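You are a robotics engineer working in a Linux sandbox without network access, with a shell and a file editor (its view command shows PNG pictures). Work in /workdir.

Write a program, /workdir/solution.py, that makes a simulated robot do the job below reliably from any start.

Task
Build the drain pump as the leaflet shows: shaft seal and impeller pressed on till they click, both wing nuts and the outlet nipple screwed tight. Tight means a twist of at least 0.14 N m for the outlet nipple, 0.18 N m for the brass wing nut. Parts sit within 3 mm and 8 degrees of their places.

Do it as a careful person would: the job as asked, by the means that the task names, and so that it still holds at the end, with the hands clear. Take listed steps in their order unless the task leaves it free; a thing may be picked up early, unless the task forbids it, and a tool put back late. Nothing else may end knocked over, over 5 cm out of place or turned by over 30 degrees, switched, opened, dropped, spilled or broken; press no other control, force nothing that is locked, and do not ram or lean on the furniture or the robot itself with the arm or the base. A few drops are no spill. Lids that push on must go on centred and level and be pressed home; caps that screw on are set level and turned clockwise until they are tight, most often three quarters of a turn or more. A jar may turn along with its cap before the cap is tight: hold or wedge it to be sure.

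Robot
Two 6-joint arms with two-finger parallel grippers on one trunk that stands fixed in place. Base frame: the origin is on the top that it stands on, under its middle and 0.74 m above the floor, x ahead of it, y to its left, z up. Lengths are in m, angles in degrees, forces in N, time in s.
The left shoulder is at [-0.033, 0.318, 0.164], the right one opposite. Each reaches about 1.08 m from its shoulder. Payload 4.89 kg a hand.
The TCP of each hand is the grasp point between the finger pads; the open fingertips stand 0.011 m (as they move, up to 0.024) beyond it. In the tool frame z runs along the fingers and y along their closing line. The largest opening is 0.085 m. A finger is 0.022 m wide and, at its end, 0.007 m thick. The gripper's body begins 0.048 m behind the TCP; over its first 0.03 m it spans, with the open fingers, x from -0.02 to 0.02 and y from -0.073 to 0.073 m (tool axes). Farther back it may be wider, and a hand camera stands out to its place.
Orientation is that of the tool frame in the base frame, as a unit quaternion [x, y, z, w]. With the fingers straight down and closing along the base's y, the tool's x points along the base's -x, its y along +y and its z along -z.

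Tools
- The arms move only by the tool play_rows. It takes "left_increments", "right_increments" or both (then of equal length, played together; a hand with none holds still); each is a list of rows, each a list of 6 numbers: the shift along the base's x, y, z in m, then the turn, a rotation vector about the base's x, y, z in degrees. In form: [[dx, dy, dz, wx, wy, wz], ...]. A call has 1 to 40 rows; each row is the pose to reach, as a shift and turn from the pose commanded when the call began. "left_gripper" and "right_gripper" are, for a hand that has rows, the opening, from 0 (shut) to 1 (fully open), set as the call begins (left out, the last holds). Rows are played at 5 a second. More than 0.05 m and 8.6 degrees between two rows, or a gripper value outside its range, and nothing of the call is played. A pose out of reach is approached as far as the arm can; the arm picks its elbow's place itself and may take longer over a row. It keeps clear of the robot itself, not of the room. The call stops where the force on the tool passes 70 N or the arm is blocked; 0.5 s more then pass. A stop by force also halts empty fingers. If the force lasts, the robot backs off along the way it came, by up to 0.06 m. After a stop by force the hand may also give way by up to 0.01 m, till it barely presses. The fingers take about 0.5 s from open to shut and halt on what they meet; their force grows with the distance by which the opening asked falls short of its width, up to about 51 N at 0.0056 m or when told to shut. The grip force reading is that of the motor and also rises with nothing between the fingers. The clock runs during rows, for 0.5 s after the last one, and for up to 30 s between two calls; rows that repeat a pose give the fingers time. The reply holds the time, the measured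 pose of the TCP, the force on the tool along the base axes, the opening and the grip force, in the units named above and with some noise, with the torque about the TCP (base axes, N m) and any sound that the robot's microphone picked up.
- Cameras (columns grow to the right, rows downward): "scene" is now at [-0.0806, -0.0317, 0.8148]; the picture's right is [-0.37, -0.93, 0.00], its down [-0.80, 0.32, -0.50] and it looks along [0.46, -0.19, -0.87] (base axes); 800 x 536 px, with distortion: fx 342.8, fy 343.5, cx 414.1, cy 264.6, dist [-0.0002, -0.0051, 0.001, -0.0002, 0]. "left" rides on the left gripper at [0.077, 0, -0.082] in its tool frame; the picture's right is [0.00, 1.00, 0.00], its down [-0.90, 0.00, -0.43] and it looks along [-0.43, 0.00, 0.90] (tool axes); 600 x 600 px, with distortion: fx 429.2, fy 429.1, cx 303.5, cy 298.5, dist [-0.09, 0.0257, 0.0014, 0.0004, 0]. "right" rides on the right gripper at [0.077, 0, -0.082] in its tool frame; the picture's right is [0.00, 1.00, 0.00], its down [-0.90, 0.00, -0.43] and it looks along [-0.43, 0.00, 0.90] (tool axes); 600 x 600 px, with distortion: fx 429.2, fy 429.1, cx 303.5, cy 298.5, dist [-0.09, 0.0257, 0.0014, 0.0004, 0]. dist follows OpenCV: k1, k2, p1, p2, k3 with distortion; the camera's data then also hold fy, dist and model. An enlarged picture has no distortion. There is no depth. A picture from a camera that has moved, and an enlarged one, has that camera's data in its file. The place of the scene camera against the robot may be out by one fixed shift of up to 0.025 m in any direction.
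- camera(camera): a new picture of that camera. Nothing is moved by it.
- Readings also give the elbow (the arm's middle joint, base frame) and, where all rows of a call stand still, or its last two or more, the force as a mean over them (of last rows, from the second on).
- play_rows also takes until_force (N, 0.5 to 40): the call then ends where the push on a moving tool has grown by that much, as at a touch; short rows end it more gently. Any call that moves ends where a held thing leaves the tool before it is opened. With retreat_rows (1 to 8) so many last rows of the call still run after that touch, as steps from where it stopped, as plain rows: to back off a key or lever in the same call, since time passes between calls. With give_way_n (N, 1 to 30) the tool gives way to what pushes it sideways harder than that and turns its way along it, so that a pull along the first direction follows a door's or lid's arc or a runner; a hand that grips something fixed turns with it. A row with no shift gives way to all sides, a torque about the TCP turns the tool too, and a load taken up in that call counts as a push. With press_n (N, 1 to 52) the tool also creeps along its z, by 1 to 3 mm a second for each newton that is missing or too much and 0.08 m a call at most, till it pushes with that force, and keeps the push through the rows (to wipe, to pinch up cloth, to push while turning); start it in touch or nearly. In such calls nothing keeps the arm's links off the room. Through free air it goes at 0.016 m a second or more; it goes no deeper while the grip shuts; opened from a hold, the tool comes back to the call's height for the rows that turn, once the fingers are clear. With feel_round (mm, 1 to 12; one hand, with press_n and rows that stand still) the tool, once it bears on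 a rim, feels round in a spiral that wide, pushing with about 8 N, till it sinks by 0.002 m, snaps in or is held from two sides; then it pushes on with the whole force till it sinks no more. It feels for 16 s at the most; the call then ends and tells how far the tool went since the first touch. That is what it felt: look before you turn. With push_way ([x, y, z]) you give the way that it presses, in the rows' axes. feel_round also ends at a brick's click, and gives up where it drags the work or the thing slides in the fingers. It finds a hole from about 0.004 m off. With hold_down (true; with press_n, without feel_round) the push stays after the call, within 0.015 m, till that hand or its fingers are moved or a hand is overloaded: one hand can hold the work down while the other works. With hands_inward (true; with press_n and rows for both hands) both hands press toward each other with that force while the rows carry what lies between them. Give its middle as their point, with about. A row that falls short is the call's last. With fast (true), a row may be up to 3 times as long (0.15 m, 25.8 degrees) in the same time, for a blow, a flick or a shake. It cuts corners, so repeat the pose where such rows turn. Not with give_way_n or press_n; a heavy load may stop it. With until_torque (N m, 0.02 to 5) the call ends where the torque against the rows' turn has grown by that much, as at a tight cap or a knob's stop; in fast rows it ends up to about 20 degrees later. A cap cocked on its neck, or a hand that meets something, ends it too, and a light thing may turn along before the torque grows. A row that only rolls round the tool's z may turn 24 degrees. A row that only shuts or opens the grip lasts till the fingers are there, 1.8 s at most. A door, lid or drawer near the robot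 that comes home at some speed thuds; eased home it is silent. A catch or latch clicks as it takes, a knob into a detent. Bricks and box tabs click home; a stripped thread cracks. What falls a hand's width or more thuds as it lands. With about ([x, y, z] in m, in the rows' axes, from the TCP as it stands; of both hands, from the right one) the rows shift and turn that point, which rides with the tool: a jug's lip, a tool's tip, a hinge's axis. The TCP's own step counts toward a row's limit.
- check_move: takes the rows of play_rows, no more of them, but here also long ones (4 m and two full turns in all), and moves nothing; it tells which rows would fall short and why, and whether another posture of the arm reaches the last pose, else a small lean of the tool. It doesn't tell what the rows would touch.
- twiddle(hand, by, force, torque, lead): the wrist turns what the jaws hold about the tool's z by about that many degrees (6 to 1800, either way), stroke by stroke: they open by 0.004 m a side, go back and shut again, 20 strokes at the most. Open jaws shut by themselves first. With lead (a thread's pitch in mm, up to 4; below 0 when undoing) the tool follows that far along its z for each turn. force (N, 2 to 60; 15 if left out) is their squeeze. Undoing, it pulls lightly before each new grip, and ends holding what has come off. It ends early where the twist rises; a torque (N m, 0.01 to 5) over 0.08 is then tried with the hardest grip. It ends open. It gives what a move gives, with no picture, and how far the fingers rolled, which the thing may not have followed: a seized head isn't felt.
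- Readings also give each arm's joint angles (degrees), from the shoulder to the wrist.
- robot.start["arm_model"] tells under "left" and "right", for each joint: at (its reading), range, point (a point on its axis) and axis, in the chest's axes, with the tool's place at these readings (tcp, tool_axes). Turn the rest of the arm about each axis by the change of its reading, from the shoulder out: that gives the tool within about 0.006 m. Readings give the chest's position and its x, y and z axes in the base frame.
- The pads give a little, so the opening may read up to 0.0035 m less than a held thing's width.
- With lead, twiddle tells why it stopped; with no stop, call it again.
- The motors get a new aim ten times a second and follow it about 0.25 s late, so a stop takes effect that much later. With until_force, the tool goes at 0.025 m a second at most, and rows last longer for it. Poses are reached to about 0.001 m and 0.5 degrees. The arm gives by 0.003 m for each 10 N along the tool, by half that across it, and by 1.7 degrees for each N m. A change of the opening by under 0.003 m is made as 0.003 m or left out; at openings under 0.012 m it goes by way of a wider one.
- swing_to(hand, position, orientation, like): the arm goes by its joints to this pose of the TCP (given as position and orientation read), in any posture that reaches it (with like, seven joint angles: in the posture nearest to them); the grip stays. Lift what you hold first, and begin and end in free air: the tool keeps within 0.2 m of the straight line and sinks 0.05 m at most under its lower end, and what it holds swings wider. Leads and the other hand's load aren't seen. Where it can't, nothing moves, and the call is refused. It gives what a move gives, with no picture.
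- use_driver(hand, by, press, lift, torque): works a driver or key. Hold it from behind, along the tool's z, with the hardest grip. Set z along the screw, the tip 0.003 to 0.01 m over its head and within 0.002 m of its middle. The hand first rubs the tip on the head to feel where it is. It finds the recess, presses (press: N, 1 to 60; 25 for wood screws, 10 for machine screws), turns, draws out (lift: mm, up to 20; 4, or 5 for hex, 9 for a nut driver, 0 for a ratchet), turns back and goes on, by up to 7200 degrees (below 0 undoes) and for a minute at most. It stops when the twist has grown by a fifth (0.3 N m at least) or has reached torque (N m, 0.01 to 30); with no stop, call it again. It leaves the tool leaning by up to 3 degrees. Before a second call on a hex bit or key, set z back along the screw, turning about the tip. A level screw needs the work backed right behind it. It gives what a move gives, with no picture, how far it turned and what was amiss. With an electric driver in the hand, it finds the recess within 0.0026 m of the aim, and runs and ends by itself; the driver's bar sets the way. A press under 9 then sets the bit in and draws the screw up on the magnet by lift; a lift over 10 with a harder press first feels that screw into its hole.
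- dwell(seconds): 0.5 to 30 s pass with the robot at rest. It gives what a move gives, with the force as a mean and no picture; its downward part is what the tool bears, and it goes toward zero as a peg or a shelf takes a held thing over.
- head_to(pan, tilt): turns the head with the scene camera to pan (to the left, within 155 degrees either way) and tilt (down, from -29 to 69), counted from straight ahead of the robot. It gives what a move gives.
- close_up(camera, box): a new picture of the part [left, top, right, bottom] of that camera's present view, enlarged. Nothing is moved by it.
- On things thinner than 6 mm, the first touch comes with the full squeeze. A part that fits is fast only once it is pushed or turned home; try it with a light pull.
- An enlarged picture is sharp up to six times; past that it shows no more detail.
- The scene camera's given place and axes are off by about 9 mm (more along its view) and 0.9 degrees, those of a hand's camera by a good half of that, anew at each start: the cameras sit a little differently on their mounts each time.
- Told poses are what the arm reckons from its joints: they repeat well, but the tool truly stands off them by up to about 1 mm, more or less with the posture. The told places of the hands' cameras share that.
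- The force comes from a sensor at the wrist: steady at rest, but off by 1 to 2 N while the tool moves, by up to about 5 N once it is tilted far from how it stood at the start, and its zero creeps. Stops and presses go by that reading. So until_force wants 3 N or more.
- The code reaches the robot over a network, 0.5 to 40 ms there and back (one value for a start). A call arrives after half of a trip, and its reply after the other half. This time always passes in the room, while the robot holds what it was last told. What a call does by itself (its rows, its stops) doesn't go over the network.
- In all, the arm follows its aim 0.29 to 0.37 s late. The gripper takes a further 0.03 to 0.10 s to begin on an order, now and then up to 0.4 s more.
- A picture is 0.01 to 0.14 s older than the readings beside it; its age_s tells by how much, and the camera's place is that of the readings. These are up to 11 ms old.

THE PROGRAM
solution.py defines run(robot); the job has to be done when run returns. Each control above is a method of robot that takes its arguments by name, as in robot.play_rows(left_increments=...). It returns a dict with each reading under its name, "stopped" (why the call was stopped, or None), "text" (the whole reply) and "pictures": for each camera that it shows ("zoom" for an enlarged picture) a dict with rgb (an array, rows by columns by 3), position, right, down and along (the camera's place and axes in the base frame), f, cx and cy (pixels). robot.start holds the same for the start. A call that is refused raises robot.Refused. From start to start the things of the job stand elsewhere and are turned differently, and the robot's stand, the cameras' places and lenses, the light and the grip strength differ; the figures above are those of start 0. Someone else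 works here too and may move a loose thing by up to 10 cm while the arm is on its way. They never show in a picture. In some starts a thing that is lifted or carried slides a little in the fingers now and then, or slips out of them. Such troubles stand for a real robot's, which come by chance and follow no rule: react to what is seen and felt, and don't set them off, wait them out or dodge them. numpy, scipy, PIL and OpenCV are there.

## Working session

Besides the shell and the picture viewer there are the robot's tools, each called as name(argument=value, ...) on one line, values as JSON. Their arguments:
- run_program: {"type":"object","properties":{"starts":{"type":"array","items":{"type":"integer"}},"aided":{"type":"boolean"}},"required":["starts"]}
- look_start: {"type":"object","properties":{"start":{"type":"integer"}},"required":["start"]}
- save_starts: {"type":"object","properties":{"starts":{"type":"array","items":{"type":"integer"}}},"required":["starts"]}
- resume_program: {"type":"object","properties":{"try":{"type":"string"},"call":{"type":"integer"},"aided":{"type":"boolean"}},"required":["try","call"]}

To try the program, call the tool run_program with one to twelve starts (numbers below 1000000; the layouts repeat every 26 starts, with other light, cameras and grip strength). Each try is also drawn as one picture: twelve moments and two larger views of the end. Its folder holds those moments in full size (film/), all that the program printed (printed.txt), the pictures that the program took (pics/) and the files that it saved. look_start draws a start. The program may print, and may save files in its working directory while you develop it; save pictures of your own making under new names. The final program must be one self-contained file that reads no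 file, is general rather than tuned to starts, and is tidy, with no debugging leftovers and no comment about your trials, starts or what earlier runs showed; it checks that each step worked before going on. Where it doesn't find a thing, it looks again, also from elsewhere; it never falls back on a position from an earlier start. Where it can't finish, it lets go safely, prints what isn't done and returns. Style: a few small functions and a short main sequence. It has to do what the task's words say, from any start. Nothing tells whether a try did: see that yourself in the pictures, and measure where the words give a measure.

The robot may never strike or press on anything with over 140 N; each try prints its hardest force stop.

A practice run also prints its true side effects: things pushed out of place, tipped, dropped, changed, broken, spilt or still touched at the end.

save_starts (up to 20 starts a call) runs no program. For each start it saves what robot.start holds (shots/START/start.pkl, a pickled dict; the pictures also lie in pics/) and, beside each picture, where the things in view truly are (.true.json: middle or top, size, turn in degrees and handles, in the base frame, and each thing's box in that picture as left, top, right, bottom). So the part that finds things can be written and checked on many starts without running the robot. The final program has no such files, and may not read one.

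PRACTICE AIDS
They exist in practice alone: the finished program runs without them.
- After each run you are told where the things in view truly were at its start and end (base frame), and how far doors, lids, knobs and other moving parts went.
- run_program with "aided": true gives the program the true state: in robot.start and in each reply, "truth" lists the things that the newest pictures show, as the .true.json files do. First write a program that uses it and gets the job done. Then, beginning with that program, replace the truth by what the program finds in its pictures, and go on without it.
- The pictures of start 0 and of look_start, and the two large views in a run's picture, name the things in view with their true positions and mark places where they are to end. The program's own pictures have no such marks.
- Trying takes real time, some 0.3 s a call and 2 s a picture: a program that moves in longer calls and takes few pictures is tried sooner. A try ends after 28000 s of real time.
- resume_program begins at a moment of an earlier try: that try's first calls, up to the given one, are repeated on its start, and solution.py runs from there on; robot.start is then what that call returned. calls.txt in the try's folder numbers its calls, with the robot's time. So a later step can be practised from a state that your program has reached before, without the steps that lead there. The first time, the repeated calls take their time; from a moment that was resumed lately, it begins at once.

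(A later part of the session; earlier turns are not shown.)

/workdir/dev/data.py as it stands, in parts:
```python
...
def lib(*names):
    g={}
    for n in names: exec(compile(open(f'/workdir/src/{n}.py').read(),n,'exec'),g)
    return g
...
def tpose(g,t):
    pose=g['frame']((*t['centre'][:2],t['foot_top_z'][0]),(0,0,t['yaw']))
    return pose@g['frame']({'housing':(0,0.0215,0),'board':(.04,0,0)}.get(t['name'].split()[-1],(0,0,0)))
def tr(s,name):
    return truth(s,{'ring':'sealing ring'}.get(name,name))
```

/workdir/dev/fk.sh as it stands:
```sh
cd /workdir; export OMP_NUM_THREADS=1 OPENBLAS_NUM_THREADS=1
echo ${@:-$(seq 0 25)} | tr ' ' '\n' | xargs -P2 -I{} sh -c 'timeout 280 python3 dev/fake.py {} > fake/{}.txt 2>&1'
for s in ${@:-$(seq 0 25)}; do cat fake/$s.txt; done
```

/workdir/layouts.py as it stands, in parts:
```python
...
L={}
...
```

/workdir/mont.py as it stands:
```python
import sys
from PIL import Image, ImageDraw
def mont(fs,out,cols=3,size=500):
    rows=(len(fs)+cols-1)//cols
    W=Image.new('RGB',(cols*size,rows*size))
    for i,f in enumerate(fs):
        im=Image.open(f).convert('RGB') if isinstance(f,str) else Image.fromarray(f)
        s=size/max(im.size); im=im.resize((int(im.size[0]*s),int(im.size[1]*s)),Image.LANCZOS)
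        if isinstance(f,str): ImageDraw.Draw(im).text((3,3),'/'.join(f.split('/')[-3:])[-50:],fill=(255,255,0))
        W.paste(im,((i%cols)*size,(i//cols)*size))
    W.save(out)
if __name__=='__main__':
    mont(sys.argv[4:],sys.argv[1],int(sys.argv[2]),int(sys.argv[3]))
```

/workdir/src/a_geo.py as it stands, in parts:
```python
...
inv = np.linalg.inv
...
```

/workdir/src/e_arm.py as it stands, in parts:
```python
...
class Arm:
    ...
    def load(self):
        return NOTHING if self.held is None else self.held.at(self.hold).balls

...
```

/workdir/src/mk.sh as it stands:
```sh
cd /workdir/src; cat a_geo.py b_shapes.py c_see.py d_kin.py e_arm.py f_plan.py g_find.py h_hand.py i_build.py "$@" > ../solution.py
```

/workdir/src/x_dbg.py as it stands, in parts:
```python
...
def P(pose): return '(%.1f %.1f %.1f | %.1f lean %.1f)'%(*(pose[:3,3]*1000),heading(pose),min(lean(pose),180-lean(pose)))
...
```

```bash
cd /workdir; cat runs/026_start8/calls.txt | tail -12; ls runs/026_start8/pics runs/026_start8/film; python3 - <<'E'
import pickle,numpy as np
D=pickle.load(open('/workdir/runs/026_start0/probe.pkl','rb'))
print(D[0][9]); 
for d in sorted(D,key=lambda d:(d[0],d[1],d[4])):
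    t=d[9]; 
    print(d[0],d[1],d[2],d[3],'%.3f %s-%s mast %.3f %s'%d[4:9],d[10].round(),t[:0], 'OK' if 'short' not in t or 'No row' in t else t[t.find('(row'):][:70])
E
```

```text
10 18.0 s close_up
11 18.0 s close_up
12 18.0 s close_up
13 18.0 s close_up
14 18.0 s close_up
15 20.7 s close_up
16 22.6 s close_up
17 27.1 s play_rows
18 32.3 s play_rows
19 32.3 s close_up
20 40.1 s play_rows
21 42.4 s play_rows
runs/026_start8/film:
00_0s.png
01_0s.png
02_18s.png
03_18s.png
04_27s.png
05_27s.png
06_32s.png
07_32s.png
08_40s.png
09_40s.png
10_42s.png
11_42s.png

runs/026_start8/pics:
000_left.json
000_left.png
000_right.json
000_right.png
000_scene.json
000_scene.png
004_zoom.json
004_zoom.png
005_zoom.json
005_zoom.png
006_zoom.json
006_zoom.png
007_zoom.json
007_zoom.png
008_zoom.json
008_zoom.png
011_zoom.json
011_zoom.png
012_zoom.json
012_zoom.png
013_zoom.json
013_zoom.png
014_zoom.json
014_zoom.png
015_zoom.json
015_zoom.png
016_zoom.json
016_zoom.png
017_zoom.json
017_zoom.png
022_zoom.json
022_zoom.png
right hand would fall short: row 7 (row 7: the arm would meet the robot's body; short by 0.028 m and 0.0 degrees; no clear posture reaches the last pose from here; it does with the tool turned by [-11.0, -8.0, 6.0] degrees about the base axes)
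ball (-0.111, -0.006) 120 35 0.048 w2-sh mast -0.009 kn [ 82.  18. 155. 202.  69. 148.]  (row 7: the arm would meet the robot's body; short by 0.005 m and 0.0 
ball (-0.111, -0.006) 300 -35 0.048 w2-sh mast -0.009 kn [ 82.  18. 155. 202.  69. -32.]  (row 7: the arm would meet the robot's body; short by 0.008 m and 0.0 
ball (-0.111, -0.006) 270 -35 0.072 w2-sh mast 0.010 w3 [ 98.  22. 151. 208.  94.   6.]  OK
ball (-0.111, -0.006) 270 -24 0.098 w2-upper mast -0.010 w3 [ 97.  14. 146. 183.  93.   6.]  (row 5: the arm would meet the robot's body; short by 0.067 m and 10.0
ball (-0.111, -0.006) 240 -35 0.118 w2-upper mast 0.016 w3 [110.  21. 143. 188. 116.  44.]  OK
ball (-0.111, -0.006) 60 35 0.118 w2-upper mast 0.006 cam [ 110.   21.  143.  188.  116. -136.]  (row 5: joint 6 at its end (1 is at the shoulder); short by 0.029 m an
ball (-0.111, -0.006) 60 45 0.120 w2-upper mast 0.017 cam [ 115.   29.  144.  203.  125. -135.]  (row 5: joint 6 at its end (1 is at the shoulder); short by 0.039 m an
ball (-0.111, -0.006) 60 24 0.128 w2-upper mast -0.004 w3 [ 105.   15.  140.  172.  107. -138.]  (row 4: the arm would meet the robot's body; short by 0.051 m and 20.0
ball (-0.111, -0.006) 240 -24 0.128 w2-upper mast -0.004 w3 [105.  15. 140. 172. 107.  42.]  OK
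ball (-0.111, -0.006) 210 -24 0.165 w2-upper mast -0.001 w3 [108.  16. 132. 153. 113.  77.]  (row 4: the arm would meet the robot's body; short by 0.087 m and 1.0 
ball (-0.111, -0.006) 30 24 0.165 w2-upper mast -0.001 w3 [ 108.   16.  132.  153.  113. -103.]  (row 5: joint 6 at its end (1 is at the shoulder); short by 0.036 m an
ball (-0.111, -0.006) 30 35 0.168 w2-upper mast 0.006 cam [114.  20. 131. 155. 125. -97.]  (row 5: joint 6 at its end (1 is at the shoulder); short by 0.044 m an
ball (-0.111, -0.006) 210 -35 0.168 w2-upper mast 0.019 w3 [114.  20. 131. 155. 125.  83.]  (row 3: the arm would meet the robot's body; short by 0.006 m and 0.0 
ball (-0.111, -0.006) 30 45 0.172 w2-upper mast 0.018 cam [119.  24. 131. 156. 135. -92.]  (row 5: joint 6 at its end (1 is at the shoulder); short by 0.055 m an
ball (-0.111, -0.006) 0 45 0.227 w2-upper mast 0.013 w1 [116.  27. 114. 117. 129. -55.]  OK
ball (-0.111, -0.006) 180 -45 0.227 w2-upper mast 0.013 w1 [116.  27. 114. 117. 129. 125.]  (row 4: the arm would meet the robot's body; short by 0.135 m and 6.0 
ball (-0.111, -0.006) 270 35 0.251 w2-upper mast -0.012 w1 [ 94.  27. 104.  96.  88.   3.]  (row 5: the arm would meet the robot's body; short by 0.041 m and 6.0 
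ball (-0.111, -0.006) 270 45 0.261 w2-upper mast 0.008 cam [94. 33. 96. 84. 88.  2.]  (row 5: the arm would meet the robot's body; short by 0.039 m and 6.0 
impeller (0.009, -0.31) 330 -24 0.008 pad-foot mast 0.131 cam [ 62. -35. 160. 103.  98. 161.]  (row 7: the arm would meet the robot's body; short by 0.055 m and 0.0 
impeller (0.009, -0.31) 330 -35 0.011 pad-foot mast 0.109 w3 [ 66. -17. 155. 104. 100. 166.]  OK
impeller (0.009, -0.31) 30 -35 0.012 pad-foot mast 0.170 w3 [ 99. -15. 156. 114. 113. 142.]  OK
impeller (0.009, -0.31) 210 35 0.012 pad-foot mast 0.170 w3 [ 99. -15. 156. 114. 113. -38.]  OK
impeller (0.009, -0.31) 150 45 0.013 pad-foot mast 0.075 w3 [ 68.  -5. 150. 101. 100. -10.]  OK
impeller (0.009, -0.31) 0 -24 0.015 w1-base mast 0.142 cam [ 77. -31. 160. 109. 104. 147.]  (row 5: the arm would meet the robot's body; short by 0.046 m and 9.0 
impeller (0.009, -0.31) 210 45 0.015 pad-foot mast 0.155 w3 [105.  -3. 151. 109. 116. -29.]  OK
impeller (0.009, -0.31) 30 -45 0.015 pad-foot mast 0.155 w3 [105.  -3. 151. 109. 116. 151.]  OK
impeller (0.009, -0.31) 180 35 0.023 cam-sh mast 0.111 w3 [ 84. -14. 154. 108. 106. -24.]  (row 5: the arm would meet the robot's body; short by 0.055 m and 10.0
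impeller (0.009, -0.31) 0 -35 0.027 pad-foot mast 0.111 w3 [ 84. -14. 154. 108. 106. 156.]  (row 4: the arm would meet the robot's body; short by 0.004 m and 1.0 
impeller (0.009, -0.31) 0 -45 0.029 pad-foot mast 0.082 w3 [ 88.  -3. 149. 104. 108. 162.]  (row 4: the arm would meet the robot's body; short by 0.028 m and 5.0 
impeller (0.009, -0.31) 180 45 0.029 pad-foot mast 0.082 w3 [ 88.  -3. 149. 104. 108. -18.]  (row 5: the arm would meet the robot's body; short by 0.074 m and 13.0
impeller (0.056, -0.296) 330 24 0.007 cam-sh mast 0.143 w3 [ 60. -30. 160. 112. 106. -39.]  (row 7: the arm would meet the robot's body; short by 0.024 m and 0.0 
impeller (0.056, -0.296) 270 45 0.008 pad-foot mast 0.163 kn [ 33.  -7. 152. 100.  96.  -6.]  (row 7: the arm would meet the robot's body; short by 0.015 m and 0.0 
impeller (0.056, -0.296) 180 -35 0.010 pad-foot mast 0.123 w3 [ 82. -16. 158. 117. 116. 136.]  (row 4: the arm would meet the robot's body; short by 0.041 m and 6.0 
impeller (0.056, -0.296) 0 35 0.010 pad-foot mast 0.123 w3 [ 82. -16. 158. 117. 116. -44.]  (row 5: the arm would meet the robot's body; short by 0.071 m and 15.0
impeller (0.056, -0.296) 0 45 0.012 pad-foot mast 0.101 w3 [ 88.  -4. 152. 112. 119. -34.]  (row 6: the arm would meet the robot's body; short by 0.015 m and 4.0 
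impeller (0.056, -0.296) 180 -45 0.012 pad-foot mast 0.101 w3 [ 88.  -4. 152. 112. 119. 146.]  (row 4: the arm would meet the robot's body; short by 0.071 m and 10.0
impeller (0.056, -0.296) 300 35 0.013 cam-sh mast 0.135 w3 [ 51. -15. 154. 106. 102. -17.]  OK
impeller (0.056, -0.296) 150 -24 0.014 w1-base mast 0.120 cam [ 60. -30. 160. 112. 106. 141.]  (row 7: the arm would meet the robot's body; short by 0.009 m and 0.0 
impeller (0.056, -0.296) 120 -24 0.017 pad-foot mast 0.143 cam [ 46. -32. 160. 106. 100. 156.]  (row 7: the arm would meet the robot's body; short by 0.013 m and 0.0 
impeller (0.056, -0.296) 120 -35 0.020 pad-foot mast 0.131 cam [ 51. -15. 154. 106. 102. 163.]  OK
impeller (0.056, -0.296) 300 45 0.022 pad-foot mast 0.097 w3 [ 54.  -3. 149. 102. 103. -13.]  OK
impeller (0.056, -0.296) 120 -45 0.022 pad-foot mast 0.097 w3 [ 54.  -3. 149. 102. 103. 167.]  OK
impeller (0.056, -0.296) 330 35 0.025 pad-foot mast 0.097 w3 [ 68. -14. 154. 110. 109. -29.]  OK
impeller (0.056, -0.296) 150 -35 0.025 pad-foot mast 0.097 w3 [ 68. -14. 154. 110. 109. 151.]  OK
impeller (0.056, -0.296) 150 -45 0.027 pad-foot mast 0.059 w3 [ 72.  -2. 149. 106. 111. 158.]  (row 6: the arm would meet the robot's body; short by 0.071 m and 21.0
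impeller (0.056, -0.296) 330 45 0.027 pad-foot mast 0.059 w3 [ 72.  -2. 149. 106. 111. -22.]  (row 6: the arm would meet the robot's body; short by 0.062 m and 18.0
impeller (0.126, -0.32) 300 35 0.005 pad-foot mast 0.151 w3 [ 47. -17. 158. 117. 116. -45.]  OK
impeller (0.126, -0.32) 120 -35 0.005 pad-foot mast 0.151 w3 [ 47. -17. 158. 117. 116. 135.]  OK
impeller (0.126, -0.32) 300 45 0.007 pad-foot mast 0.107 w3 [ 53.  -5. 153. 112. 119. -34.]  OK
impeller (0.126, -0.32) 120 -45 0.007 pad-foot mast 0.107 w3 [ 53.  -5. 153. 112. 119. 146.]  OK
impeller (0.126, -0.32) 240 35 0.009 cam-sh mast 0.181 sh [ 15. -16. 154. 106. 102. -18.]  OK
impeller (0.126, -0.32) 90 -24 0.010 w1-base mast 0.189 sh [ 24. -31. 161. 111. 106. 140.]  (row 7: the arm would meet the robot's body; short by 0.012 m and 0.0 
impeller (0.126, -0.32) 60 -24 0.013 pad-foot mast 0.179 sh [ 10. -33. 160. 105. 101. 155.]  (row 7: the arm would meet the robot's body; short by 0.028 m and 0.0 
impeller (0.126, -0.32) 60 -35 0.016 pad-foot mast 0.181 sh [ 15. -16. 154. 106. 102. 162.]  OK
impeller (0.126, -0.32) 60 -45 0.018 pad-foot mast 0.183 sh [ 18.  -4. 149. 102. 103. 166.]  OK
impeller (0.126, -0.32) 240 45 0.018 pad-foot mast 0.183 sh [ 18.  -4. 149. 102. 103. -14.]  OK
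impeller (0.126, -0.32) 90 -35 0.020 pad-foot mast 0.190 w3 [ 32. -15. 155. 110. 109. 150.]  OK
impeller (0.126, -0.32) 270 35 0.020 pad-foot mast 0.190 w3 [ 32. -15. 155. 110. 109. -30.]  OK
impeller (0.126, -0.32) 270 45 0.023 pad-foot mast 0.165 w3 [ 37.  -3. 149. 106. 111. -23.]  OK
impeller (0.126, -0.32) 90 -45 0.023 pad-foot mast 0.165 w3 [ 37.  -3. 149. 106. 111. 157.]  OK
nipple (0.143, -0.333) 240 24 0.006 cam-sh mast 0.181 sh [ 16. -35. 159. 106. 107. -42.]  (row 7: the arm would meet the robot's body; short by 0.029 m and 0.0 
nipple (0.143, -0.333) 180 45 0.010 cam-sh mast 0.191 sh [-10. -11. 150.  95.  97.  -7.]  (row 7: the arm would meet the robot's body; short by 0.011 m and 0.0 
nipple (0.143, -0.333) 300 45 0.010 pad-foot mast 0.125 w3 [ 59. -16. 159. 117. 128. -52.]  (row 6: the arm would meet the robot's body; short by 0.064 m and 15.0
nipple (0.143, -0.333) 120 -45 0.010 pad-foot mast 0.125 w3 [ 59. -16. 159. 117. 128. 128.]  (row 6: the arm would meet the robot's body; short by 0.219 m and 50.0
nipple (0.143, -0.333) 210 35 0.012 cam-sh mast 0.179 sh [  7. -19. 152. 101. 103. -19.]  OK
nipple (0.143, -0.333) 90 -35 0.012 pad-foot mast 0.181 w3 [ 38. -22. 157. 111. 117. 134.]  (row 7: the arm would meet the robot's body; short by 0.018 m and 0.0 
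nipple (0.143, -0.333) 270 35 0.012 pad-foot mast 0.181 w3 [ 38. -22. 157. 111. 117. -46.]  (row 7: the arm would meet the robot's body; short by 0.018 m and 0.0 
nipple (0.143, -0.333) 270 45 0.014 pad-foot mast 0.140 w3 [ 45.  -9. 152. 108. 120. -35.]  (row 7: the arm would meet the robot's body; short by 0.013 m and 0.0 
nipple (0.143, -0.333) 90 -45 0.014 pad-foot mast 0.140 w3 [ 45.  -9. 152. 108. 120. 145.]  (row 7: the arm would meet the robot's body; short by 0.013 m and 0.0 
nipple (0.143, -0.333) 30 -24 0.017 pad-foot mast 0.181 sh [  2. -36. 158. 100. 101. 154.]  (row 7: the arm would meet the robot's body; short by 0.019 m and 0.0 
nipple (0.143, -0.333) 60 -24 0.018 pad-foot mast 0.181 sh [ 16. -35. 159. 106. 107. 138.]  (row 7: the arm would meet the robot's body; short by 0.02 m and 0.0 d
nipple (0.143, -0.333) 30 -35 0.019 pad-foot mast 0.179 sh [  7. -19. 152. 101. 103. 161.]  OK
nipple (0.143, -0.333) 240 35 0.020 pad-foot mast 0.188 sh [ 24. -19. 153. 105. 110. -31.]  OK
nipple (0.143, -0.333) 60 -35 0.020 pad-foot mast 0.188 sh [ 24. -19. 153. 105. 110. 149.]  OK
nipple (0.143, -0.333) 210 45 0.022 pad-foot mast 0.179 sh [ 10.  -7. 148.  98. 104. -14.]  OK
nipple (0.143, -0.333) 30 -45 0.022 pad-foot mast 0.179 sh [ 10.  -7. 148.  98. 104. 166.]  OK
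nipple (0.143, -0.333) 240 45 0.022 pad-foot mast 0.194 sh [ 28.  -6. 148. 101. 112. -24.]  OK
nipple (0.143, -0.333) 60 -45 0.022 pad-foot mast 0.194 sh [ 28.  -6. 148. 101. 112. 156.]  OK
nut (0.096, 0.016) 20 45 0.028 w2-sh mast 0.024 pad [ 39.  18. 157. 187.  46. 107.]  OK
nut (0.096, 0.016) 200 -45 0.028 w2-sh mast 0.024 pad [ 39.  18. 157. 187.  46. -73.]  OK
nut (0.096, 0.016) 0 35 0.036 w2-sh mast 0.003 kn [ 52.  17. 156. 199.  66. 141.]  (row 7: the arm would meet the robot's body; short by 0.109 m and 0.0 
nut (0.096, 0.016) 180 -35 0.036 w2-sh mast 0.003 kn [ 52.  17. 156. 199.  66. -39.]  (row 7: the arm would meet the robot's body; short by 0.106 m and 0.0 
nut (0.096, 0.016) 180 -24 0.077 w2-upper mast -0.006 kn [ 58.  10. 149. 178.  75. -36.]  OK
nut (0.096, 0.016) 0 24 0.077 w2-upper mast -0.006 kn [ 58.  10. 149. 178.  75. 144.]  OK
nut (0.096, 0.016) 200 -24 0.090 w2-upper mast 0.007 kn [ 54.   8. 146. 166.  69. -61.]  OK
nut (0.096, 0.016) 20 24 0.090 w2-upper mast 0.007 kn [ 54.   8. 146. 166.  69. 119.]  OK
nut (0.096, 0.016) 20 0 0.162 w2-upper mast -0.012 kn [ 67.  11. 132. 143.  90. 130.]  OK
nut (0.096, 0.016) 0 0 0.162 w2-upper mast -0.012 kn [ 67.  11. 132. 143.  90. 150.]  OK
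nut (0.096, 0.016) 200 0 0.162 w2-upper mast -0.012 kn [ 67.  11. 132. 143.  90. -50.]  OK
nut (0.096, 0.016) 180 0 0.162 w2-upper mast -0.012 kn [ 67.  11. 132. 143.  90. -30.]  OK
nut (0.096, 0.016) -20 0 0.162 w2-upper mast -0.010 w3 [ 67.  11. 132. 143.  90. 170.]  OK
nut (0.096, 0.016) 160 0 0.162 w2-upper mast -0.010 w3 [ 67.  11. 132. 143.  90. -10.]  OK
nut (0.096, 0.016) 0 -24 0.229 w2-upper mast -0.001 kn [ 73.  21. 114. 112.  99. 158.]  (row 6: the arm would meet the other arm; short by 0.073 m and 9.0 deg
nut (0.096, 0.016) 180 24 0.229 w2-upper mast -0.001 kn [ 73.  21. 114. 112.  99. -22.]  (row 6: the arm would meet the other arm; short by 0.069 m and 8.0 deg
nut (0.096, 0.016) 160 24 0.230 w2-upper mast 0.019 kn [ 69.  21. 113. 110.  93.  -7.]  OK
nut (0.096, 0.016) 0 -35 0.249 w2-upper mast 0.008 kn [ 75.  27. 105.  99. 102. 162.]  (row 6: the arm would meet the robot's body; short by 0.232 m and 37.0
nut (0.096, 0.016) 180 35 0.249 w2-upper mast 0.008 kn [ 75.  27. 105.  99. 102. -18.]  (row 6: the arm would meet the robot's body; short by 0.232 m and 34.0
nut (0.096, 0.016) 20 -45 0.255 w2-upper mast -0.010 kn [ 82.  31. 101.  93. 114. 153.]  (row 5: the arm would meet the robot's body; short by 0.063 m and 13.0
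nut (0.096, 0.016) 200 45 0.255 w2-upper mast -0.010 kn [ 82.  31. 101.  93. 114. -27.]  (row 5: the arm would meet the robot's body; short by 0.035 m and 7.0 
nut (0.096, 0.016) 0 -45 0.260 w2-upper mast 0.015 kn [ 76.  33.  97.  87. 105. 165.]  (row 6: the arm would meet the robot's body; short by 0.288 m and 49.0
nut (0.096, 0.016) 180 45 0.260 w2-upper mast 0.015 kn [ 76.  33.  97.  87. 105. -15.]  (row 6: the arm would meet the robot's body; short by 0.288 m and 45.0
seal (0.075, 0.028) 120 45 0.041 w2-sh mast 0.003 f2 [ 44.  19. 155. 187.  47. 109.]  (row 7: the arm would meet the robot's body; short by 0.015 m and 0.0 
seal (0.075, 0.028) 300 -45 0.041 w2-sh mast 0.003 f2 [ 44.  19. 155. 187.  47. -71.]  (row 7: the arm would meet the robot's body; short by 0.017 m and 0.0 
seal (0.075, 0.028) 120 35 0.067 w2-upper mast 0.001 f2 [ 51.  12. 151. 177.  58. 115.]  (row 7: the arm would meet the robot's body; short by 0.023 m and 0.0 
seal (0.075, 0.028) 300 -35 0.067 w2-upper mast 0.001 f2 [ 51.  12. 151. 177.  58. -65.]  (row 7: the arm would meet the robot's body; short by 0.025 m and 0.0 
seal (0.075, 0.028) 120 24 0.100 w2-upper mast -0.010 w3 [ 58.   9. 145. 166.  69. 120.]  (row 7: the arm would meet the robot's body; short by 0.032 m and 0.0 
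seal (0.075, 0.028) 300 -24 0.100 w2-upper mast -0.010 w3 [ 58.   9. 145. 166.  69. -60.]  (row 7: the arm would meet the robot's body; short by 0.032 m and 0.0 
seal (0.075, 0.028) 330 -45 0.124 w2-upper mast 0.008 pad [  44.   14.  140.  138.   47. -112.]  OK
seal (0.075, 0.028) 150 45 0.124 w2-upper mast 0.008 pad [ 44.  14. 140. 138.  47.  68.]  OK
seal (0.075, 0.028) 150 35 0.128 w2-upper mast 0.007 pad [ 49.  11. 139. 143.  56.  77.]  OK
seal (0.075, 0.028) 330 -35 0.128 w2-upper mast 0.007 pad [  49.   11.  139.  143.   56. -103.]  OK
seal (0.075, 0.028) 150 24 0.139 w2-upper mast 0.004 pad [ 56.  10. 137. 145.  66.  86.]  OK
seal (0.075, 0.028) 330 -24 0.139 w2-upper mast 0.004 pad [ 56.  10. 137. 145.  66. -94.]  OK
seal (0.075, 0.028) 0 -24 0.182 w2-upper mast 0.012 pad [  58.   13.  127.  128.   70. -124.]  OK
seal (0.075, 0.028) 180 24 0.182 w2-upper mast 0.009 cam [ 58.  13. 127. 128.  70.  56.]  OK
seal (0.075, 0.028) 0 -35 0.192 w2-upper mast 0.014 pad [  54.   16.  125.  119.   62. -132.]  OK
seal (0.075, 0.028) 180 35 0.192 w2-upper mast 0.014 pad [ 54.  16. 125. 119.  62.  48.]  OK
seal (0.075, 0.028) 180 45 0.204 w2-upper mast 0.017 pad [ 50.  20. 122. 109.  57.  40.]  OK
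seal (0.075, 0.028) 0 -45 0.204 w2-upper mast 0.017 pad [  50.   20.  122.  109.   57. -140.]  OK
seal (0.075, 0.028) 30 -24 0.214 w2-upper mast 0.016 pad [  63.   17.  119.  116.   77. -149.]  (row 5: joint 6 at its end (1 is at the shoulder); short by 0.006 m an
seal (0.075, 0.028) 210 24 0.214 w2-upper mast 0.002 cam [ 63.  17. 119. 116.  77.  31.]  OK
seal (0.075, 0.028) 240 24 0.231 w2-upper mast 0.003 cam [ 69.  21. 113. 110.  87.   8.]  OK
seal (0.075, 0.028) 210 35 0.233 w2-upper mast 0.018 pad [ 60.  22. 113. 104.  73.  26.]  OK
seal (0.075, 0.028) 30 -35 0.233 w2-upper mast 0.018 pad [  60.   22.  113.  104.   73. -154.]  (row 5: joint 6 at its end (1 is at the shoulder); short by 0.005 m an
seal (0.075, 0.028) 90 -24 0.235 w2-upper mast 0.003 f2 [ 74.  22. 111. 110.  96. 166.]  (row 6: the arm would meet the other arm; short by 0.082 m and 10.0 de
seal (0.075, 0.028) 270 24 0.235 w2-upper mast 0.003 f2 [ 74.  22. 111. 110.  96. -14.]  (row 6: the arm would meet the other arm; short by 0.079 m and 9.0 deg
seal (0.075, 0.028) 30 -45 0.247 w2-upper mast 0.021 pad [  58.   28.  107.   93.   70. -159.]  (row 5: joint 6 at its end (1 is at the shoulder); short by 0.003 m an
seal (0.075, 0.028) 210 45 0.247 w2-upper mast 0.021 pad [ 58.  28. 107.  93.  70.  21.]  OK
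seal (0.075, 0.028) 240 35 0.250 w2-upper mast 0.009 pad [ 68.  27. 105.  97.  85.   7.]  (row 6: the arm would meet the other arm; short by 0.006 m and 1.0 deg
seal (0.075, 0.028) 90 -35 0.253 w2-upper mast 0.004 pad [ 76.  28. 102.  96.  98. 168.]  (row 6: the arm would meet the robot's body; short by 0.241 m and 37.0
seal (0.075, 0.028) 270 35 0.253 w2-upper mast 0.004 pad [ 76.  28. 102.  96.  98. -12.]  (row 6: the arm would meet the robot's body; short by 0.239 m and 34.0
seal (0.075, 0.028) 120 -45 0.258 w2-upper mast -0.010 kn [ 85.  32.  99.  92. 114. 153.]  (row 5: the arm would meet the robot's body; short by 0.091 m and 18.0
seal (0.075, 0.028) 300 45 0.258 w2-upper mast -0.010 kn [ 85.  32.  99.  92. 114. -27.]  (row 5: the arm would meet the robot's body; short by 0.049 m and 10.0
seal (0.075, 0.028) 240 45 0.260 w2-upper mast 0.011 pad [67. 33. 97. 85. 85.  5.]  (row 6: the arm would meet the other arm; short by 0.042 m and 7.0 deg
seal (0.075, 0.028) 90 -45 0.262 w2-upper mast 0.006 pad [ 76.  34.  94.  84. 100. 170.]  (row 6: the arm would meet the robot's body; short by 0.298 m and 51.0
seal (0.075, 0.028) 270 45 0.262 w2-upper mast 0.006 pad [ 76.  34.  94.  84. 100. -10.]  (row 6: the arm would meet the robot's body; short by 0.298 m and 46.0
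seal (0.133, -0.313) 180 45 0.006 cam-sh mast 0.187 sh [ -6.  -8. 151.  98.  94.  -4.]  (row 7: the arm would meet the robot's body; short by 0.02 m and 0.0 d
seal (0.133, -0.313) 240 24 0.007 cam-sh mast 0.187 sh [ 23. -29. 159. 111. 104. -35.]  (row 7: the arm would meet the robot's body; short by 0.009 m and 0.0 
seal (0.133, -0.313) 90 -24 0.007 w1-base mast 0.172 cam [ 34. -31. 161. 116. 110. 126.]  (row 7: the arm would meet the robot's body; short by 0.015 m and 0.0 
seal (0.133, -0.313) 270 24 0.007 w1-base mast 0.198 w3 [ 34. -31. 161. 116. 110. -54.]  (row 7: the arm would meet the robot's body; short by 0.015 m and 0.0 
seal (0.133, -0.313) 210 35 0.013 cam-sh mast 0.180 sh [ 12. -15. 153. 104. 100. -15.]  OK
seal (0.133, -0.313) 300 45 0.017 pad-foot mast 0.102 w3 [ 64.  -8. 157. 120. 126. -46.]  (row 5: the arm would meet the robot's body; short by 0.018 m and 4.0 
seal (0.133, -0.313) 120 -45 0.017 pad-foot mast 0.102 w3 [ 64.  -8. 157. 120. 126. 134.]  (row 5: the arm would meet the robot's body; short by 0.033 m and 7.0 
seal (0.133, -0.313) 270 35 0.021 pad-foot mast 0.155 w3 [ 44. -15. 156. 115. 114. -41.]  OK
seal (0.133, -0.313) 90 -35 0.021 pad-foot mast 0.155 w3 [ 44. -15. 156. 115. 114. 139.]  OK
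seal (0.133, -0.313) 30 -24 0.021 pad-foot mast 0.179 sh [  8. -31. 159. 105.  99. 160.]  (row 7: the arm would meet the robot's body; short by 0.02 m and 0.0 d
seal (0.133, -0.313) 90 -45 0.023 pad-foot mast 0.114 w3 [ 49.  -3. 150. 110. 117. 149.]  OK
seal (0.133, -0.313) 270 45 0.023 pad-foot mast 0.114 w3 [ 49.  -3. 150. 110. 117. -31.]  OK
seal (0.133, -0.313) 30 -35 0.023 pad-foot mast 0.180 sh [ 12. -15. 153. 104. 100. 165.]  OK
seal (0.133, -0.313) 60 -24 0.024 w1-base mast 0.187 sh [ 23. -29. 159. 111. 104. 145.]  OK
seal (0.133, -0.313) 210 45 0.025 pad-foot mast 0.181 sh [ 15.  -3. 148. 101. 101. -11.]  OK
seal (0.133, -0.313) 60 -35 0.031 pad-foot mast 0.195 sh [ 29. -13. 153. 108. 107. 154.]  OK
seal (0.133, -0.313) 240 35 0.031 pad-foot mast 0.195 sh [ 29. -13. 153. 108. 107. -26.]  OK
seal (0.133, -0.313) 240 45 0.033 pad-foot mast 0.185 w3 [ 33.  -2. 147. 104. 109. -20.]  OK
seal (0.133, -0.313) 60 -45 0.033 pad-foot mast 0.185 w3 [ 33.  -2. 147. 104. 109. 160.]  OK
```

View /workdir/runs/026_start8/film.png

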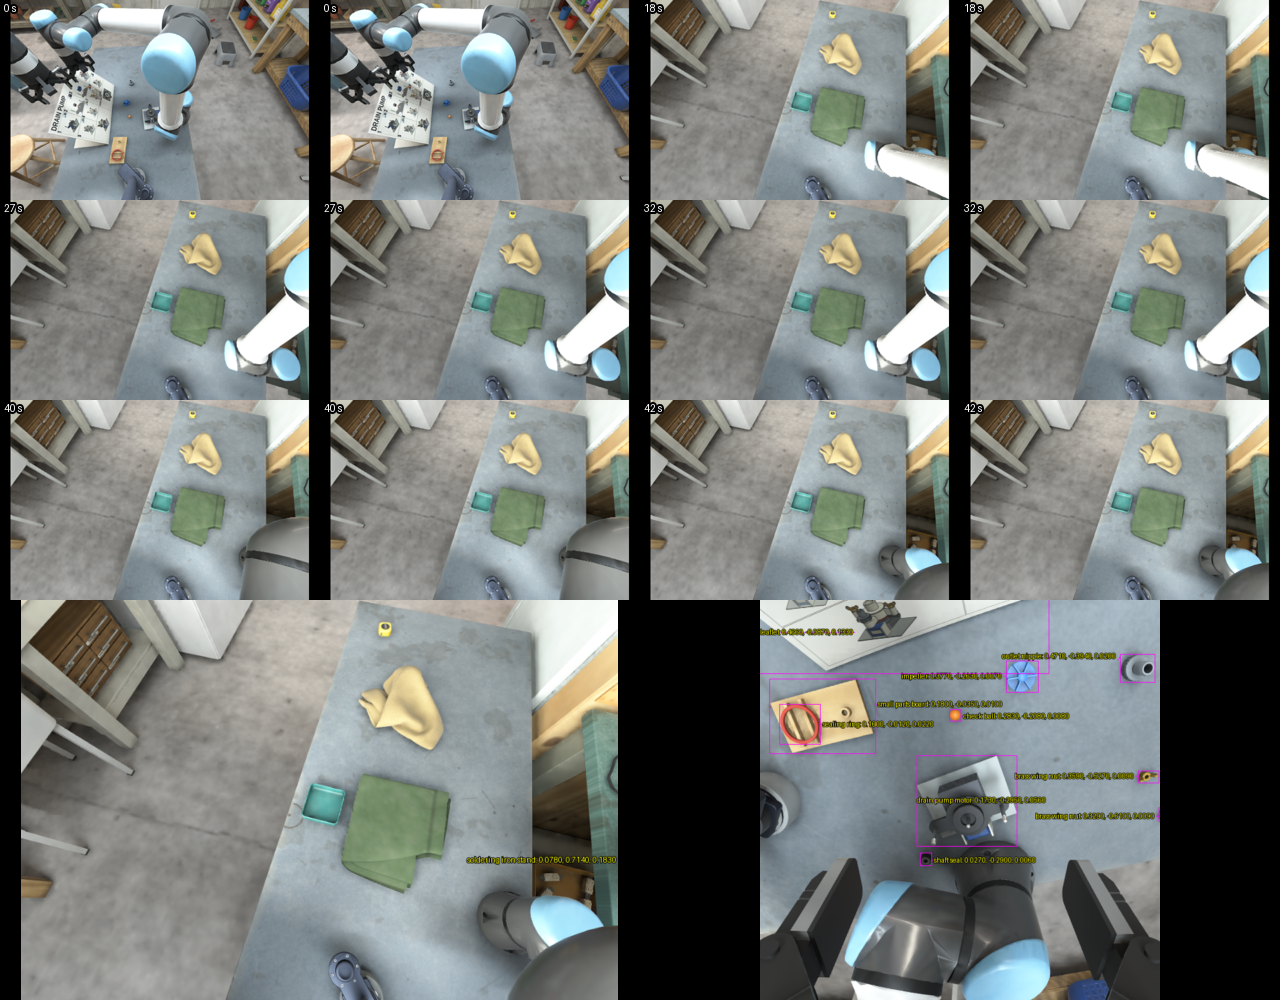

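```bash
cd /workdir && python3 mont.py v/a.png 4 450 $(ls runs/026_start11/pics/*zoom.png | sed -n '1,5p;11,13p') $(ls runs/026_start10/pics/*zoom.png | tail -4); python3 - <<'E'
import sys; sys.path.insert(0,'/workdir/dev')
from data import *
g=lib('a_geo')
for s in L:
    lf=tr(s,'leaflet'); P=tpose(g,lf[0]) if lf else g['frame']((-.174,.079,0),(0,0,85))
    X=np.array([(np.linalg.inv(P)@tpose(g,t))[:2,3] for t in L[s] if t['name']!='leaflet']); m=(np.linalg.inv(P)@tpose(g,tr(s,'motor')[0]))[:2,3]
    b=[(np.linalg.inv(P)@np.array([.06,y,0,1]))[:2].round(2) for y in (-.42,.42)]
    print(s,X.min(0).round(2),X.max(0).round(2),'motor',m.round(2),'bases',*b, 'leaf',P[:2,3].round(2),round(g['heading'](P)))
E
```

```text
0 [-0.23 -0.4 ] [ 0.42 -0.1 ] motor [ 0.2  -0.31] bases [ 0.   -0.52] [-0.57  0.1 ] leaf [ 0.41 -0.04] -43
1 [-0.32 -0.41] [ 0.36 -0.12] motor [ 0.11 -0.32] bases [-0.08 -0.51] [-0.67  0.09] leaf [ 0.48 -0.11] -44
2 [-0.33 -0.4 ] [ 0.39 -0.13] motor [-0.   -0.26] bases [-0.12 -0.5 ] [-0.73  0.07] leaf [ 0.5  -0.17] -47
3 [-0.22 -0.42] [ 0.39 -0.06] motor [ 0.18 -0.42] bases [-0.04 -0.48] [-0.6   0.15] leaf [ 0.41 -0.09] -42
4 [-0.28 -0.4 ] [ 0.22 -0.15] motor [-0.04 -0.4 ] bases [-0.48 -0.28] [ 0.36 -0.2 ] leaf [-0.17  0.08] 85
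5 [-0.31 -0.3 ] [ 0.33 -0.02] motor [-0.04 -0.29] bases [-0.2  -0.48] [-0.74  0.17] leaf [ 0.52 -0.18] -40
6 [-0.26 -0.39] [ 0.48 -0.09] motor [-0.01 -0.23] bases [-0.07 -0.51] [-0.64  0.11] leaf [ 0.46 -0.09] -42
7 [-0.32 -0.44] [ 0.28 -0.08] motor [ 0.09 -0.3 ] bases [-0.13 -0.49] [-0.68  0.14] leaf [ 0.48 -0.13] -41
8 [-0.27 -0.48] [ 0.5  -0.15] motor [-0.07 -0.35] bases [-0.07 -0.52] [-0.64  0.09] leaf [ 0.47 -0.09] -43
9 [-0.4  -0.27] [ 0.35 -0.09] motor [ 0.   -0.26] bases [-0.13 -0.5 ] [-0.75  0.08] leaf [ 0.52 -0.18] -47
10 [-0.33 -0.46] [ 0.25 -0.17] motor [ 0.03 -0.37] bases [-0.48 -0.28] [ 0.36 -0.2 ] leaf [-0.17  0.08] 85
11 [-0.33 -0.49] [ 0.3  -0.17] motor [ 0.14 -0.34] bases [ 0.2 -0.5] [-0.46  0.03] leaf [0.32 0.05] -51
12 [-0.36 -0.39] [ 0.49 -0.14] motor [ 0.05 -0.39] bases [-0.07 -0.53] [-0.7   0.04] leaf [ 0.5  -0.12] -48
13 [-0.36 -0.41] [ 0.35 -0.06] motor [-0.02 -0.23] bases [ 0.06 -0.52] [-0.57  0.04] leaf [ 0.41 -0.03] -48
14 [-0.34 -0.44] [ 0.42 -0.13] motor [ 0.15 -0.32] bases [-0.12 -0.49] [-0.71  0.11] leaf [ 0.49 -0.15] -44
15 [-0.31 -0.38] [0.43 0.04] motor [-0.03 -0.21] bases [-0.11 -0.48] [-0.68  0.14] leaf [ 0.46 -0.14] -43
16 [-0.33 -0.41] [ 0.33 -0.12] motor [ 0.15 -0.39] bases [-0.18 -0.5 ] [-0.72  0.14] leaf [ 0.52 -0.15] -40
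17 [-0.31 -0.44] [ 0.46 -0.15] motor [ 0.04 -0.36] bases [-0.1 -0.5] [-0.66  0.12] leaf [ 0.47 -0.11] -42
18 [-0.32 -0.35] [ 0.33 -0.14] motor [-0.13 -0.3 ] bases [-0.21 -0.48] [-0.69  0.21] leaf [ 0.51 -0.15] -35
19 [-0.36 -0.39] [ 0.36 -0.14] motor [-0.11 -0.34] bases [-0.18 -0.5 ] [-0.73  0.14] leaf [ 0.52 -0.16] -41
20 [-0.33 -0.48] [ 0.46 -0.16] motor [ 0.03 -0.28] bases [-0.09 -0.53] [-0.68  0.06] leaf [ 0.5  -0.11] -45
21 [-0.32 -0.48] [ 0.34 -0.06] motor [-0.04 -0.36] bases [-0.16 -0.51] [-0.72  0.13] leaf [ 0.52 -0.15] -41
22 [-0.34 -0.44] [ 0.45 -0.18] motor [-0.01 -0.26] bases [-0.16 -0.49] [-0.73  0.12] leaf [ 0.51 -0.17] -43
23 [-0.22 -0.44] [ 0.43 -0.2 ] motor [ 0.02 -0.24] bases [-0.12 -0.53] [-0.68  0.09] leaf [ 0.5 -0.1] -42
24 [-0.34 -0.5 ] [ 0.39 -0.16] motor [ 0.01 -0.25] bases [-0.12 -0.52] [-0.68  0.1 ] leaf [ 0.5  -0.12] -42
25 [-0.35 -0.47] [ 0.39 -0.13] motor [-0.01 -0.37] bases [-0.09 -0.52] [-0.66  0.1 ] leaf [ 0.48 -0.1 ] -43
```

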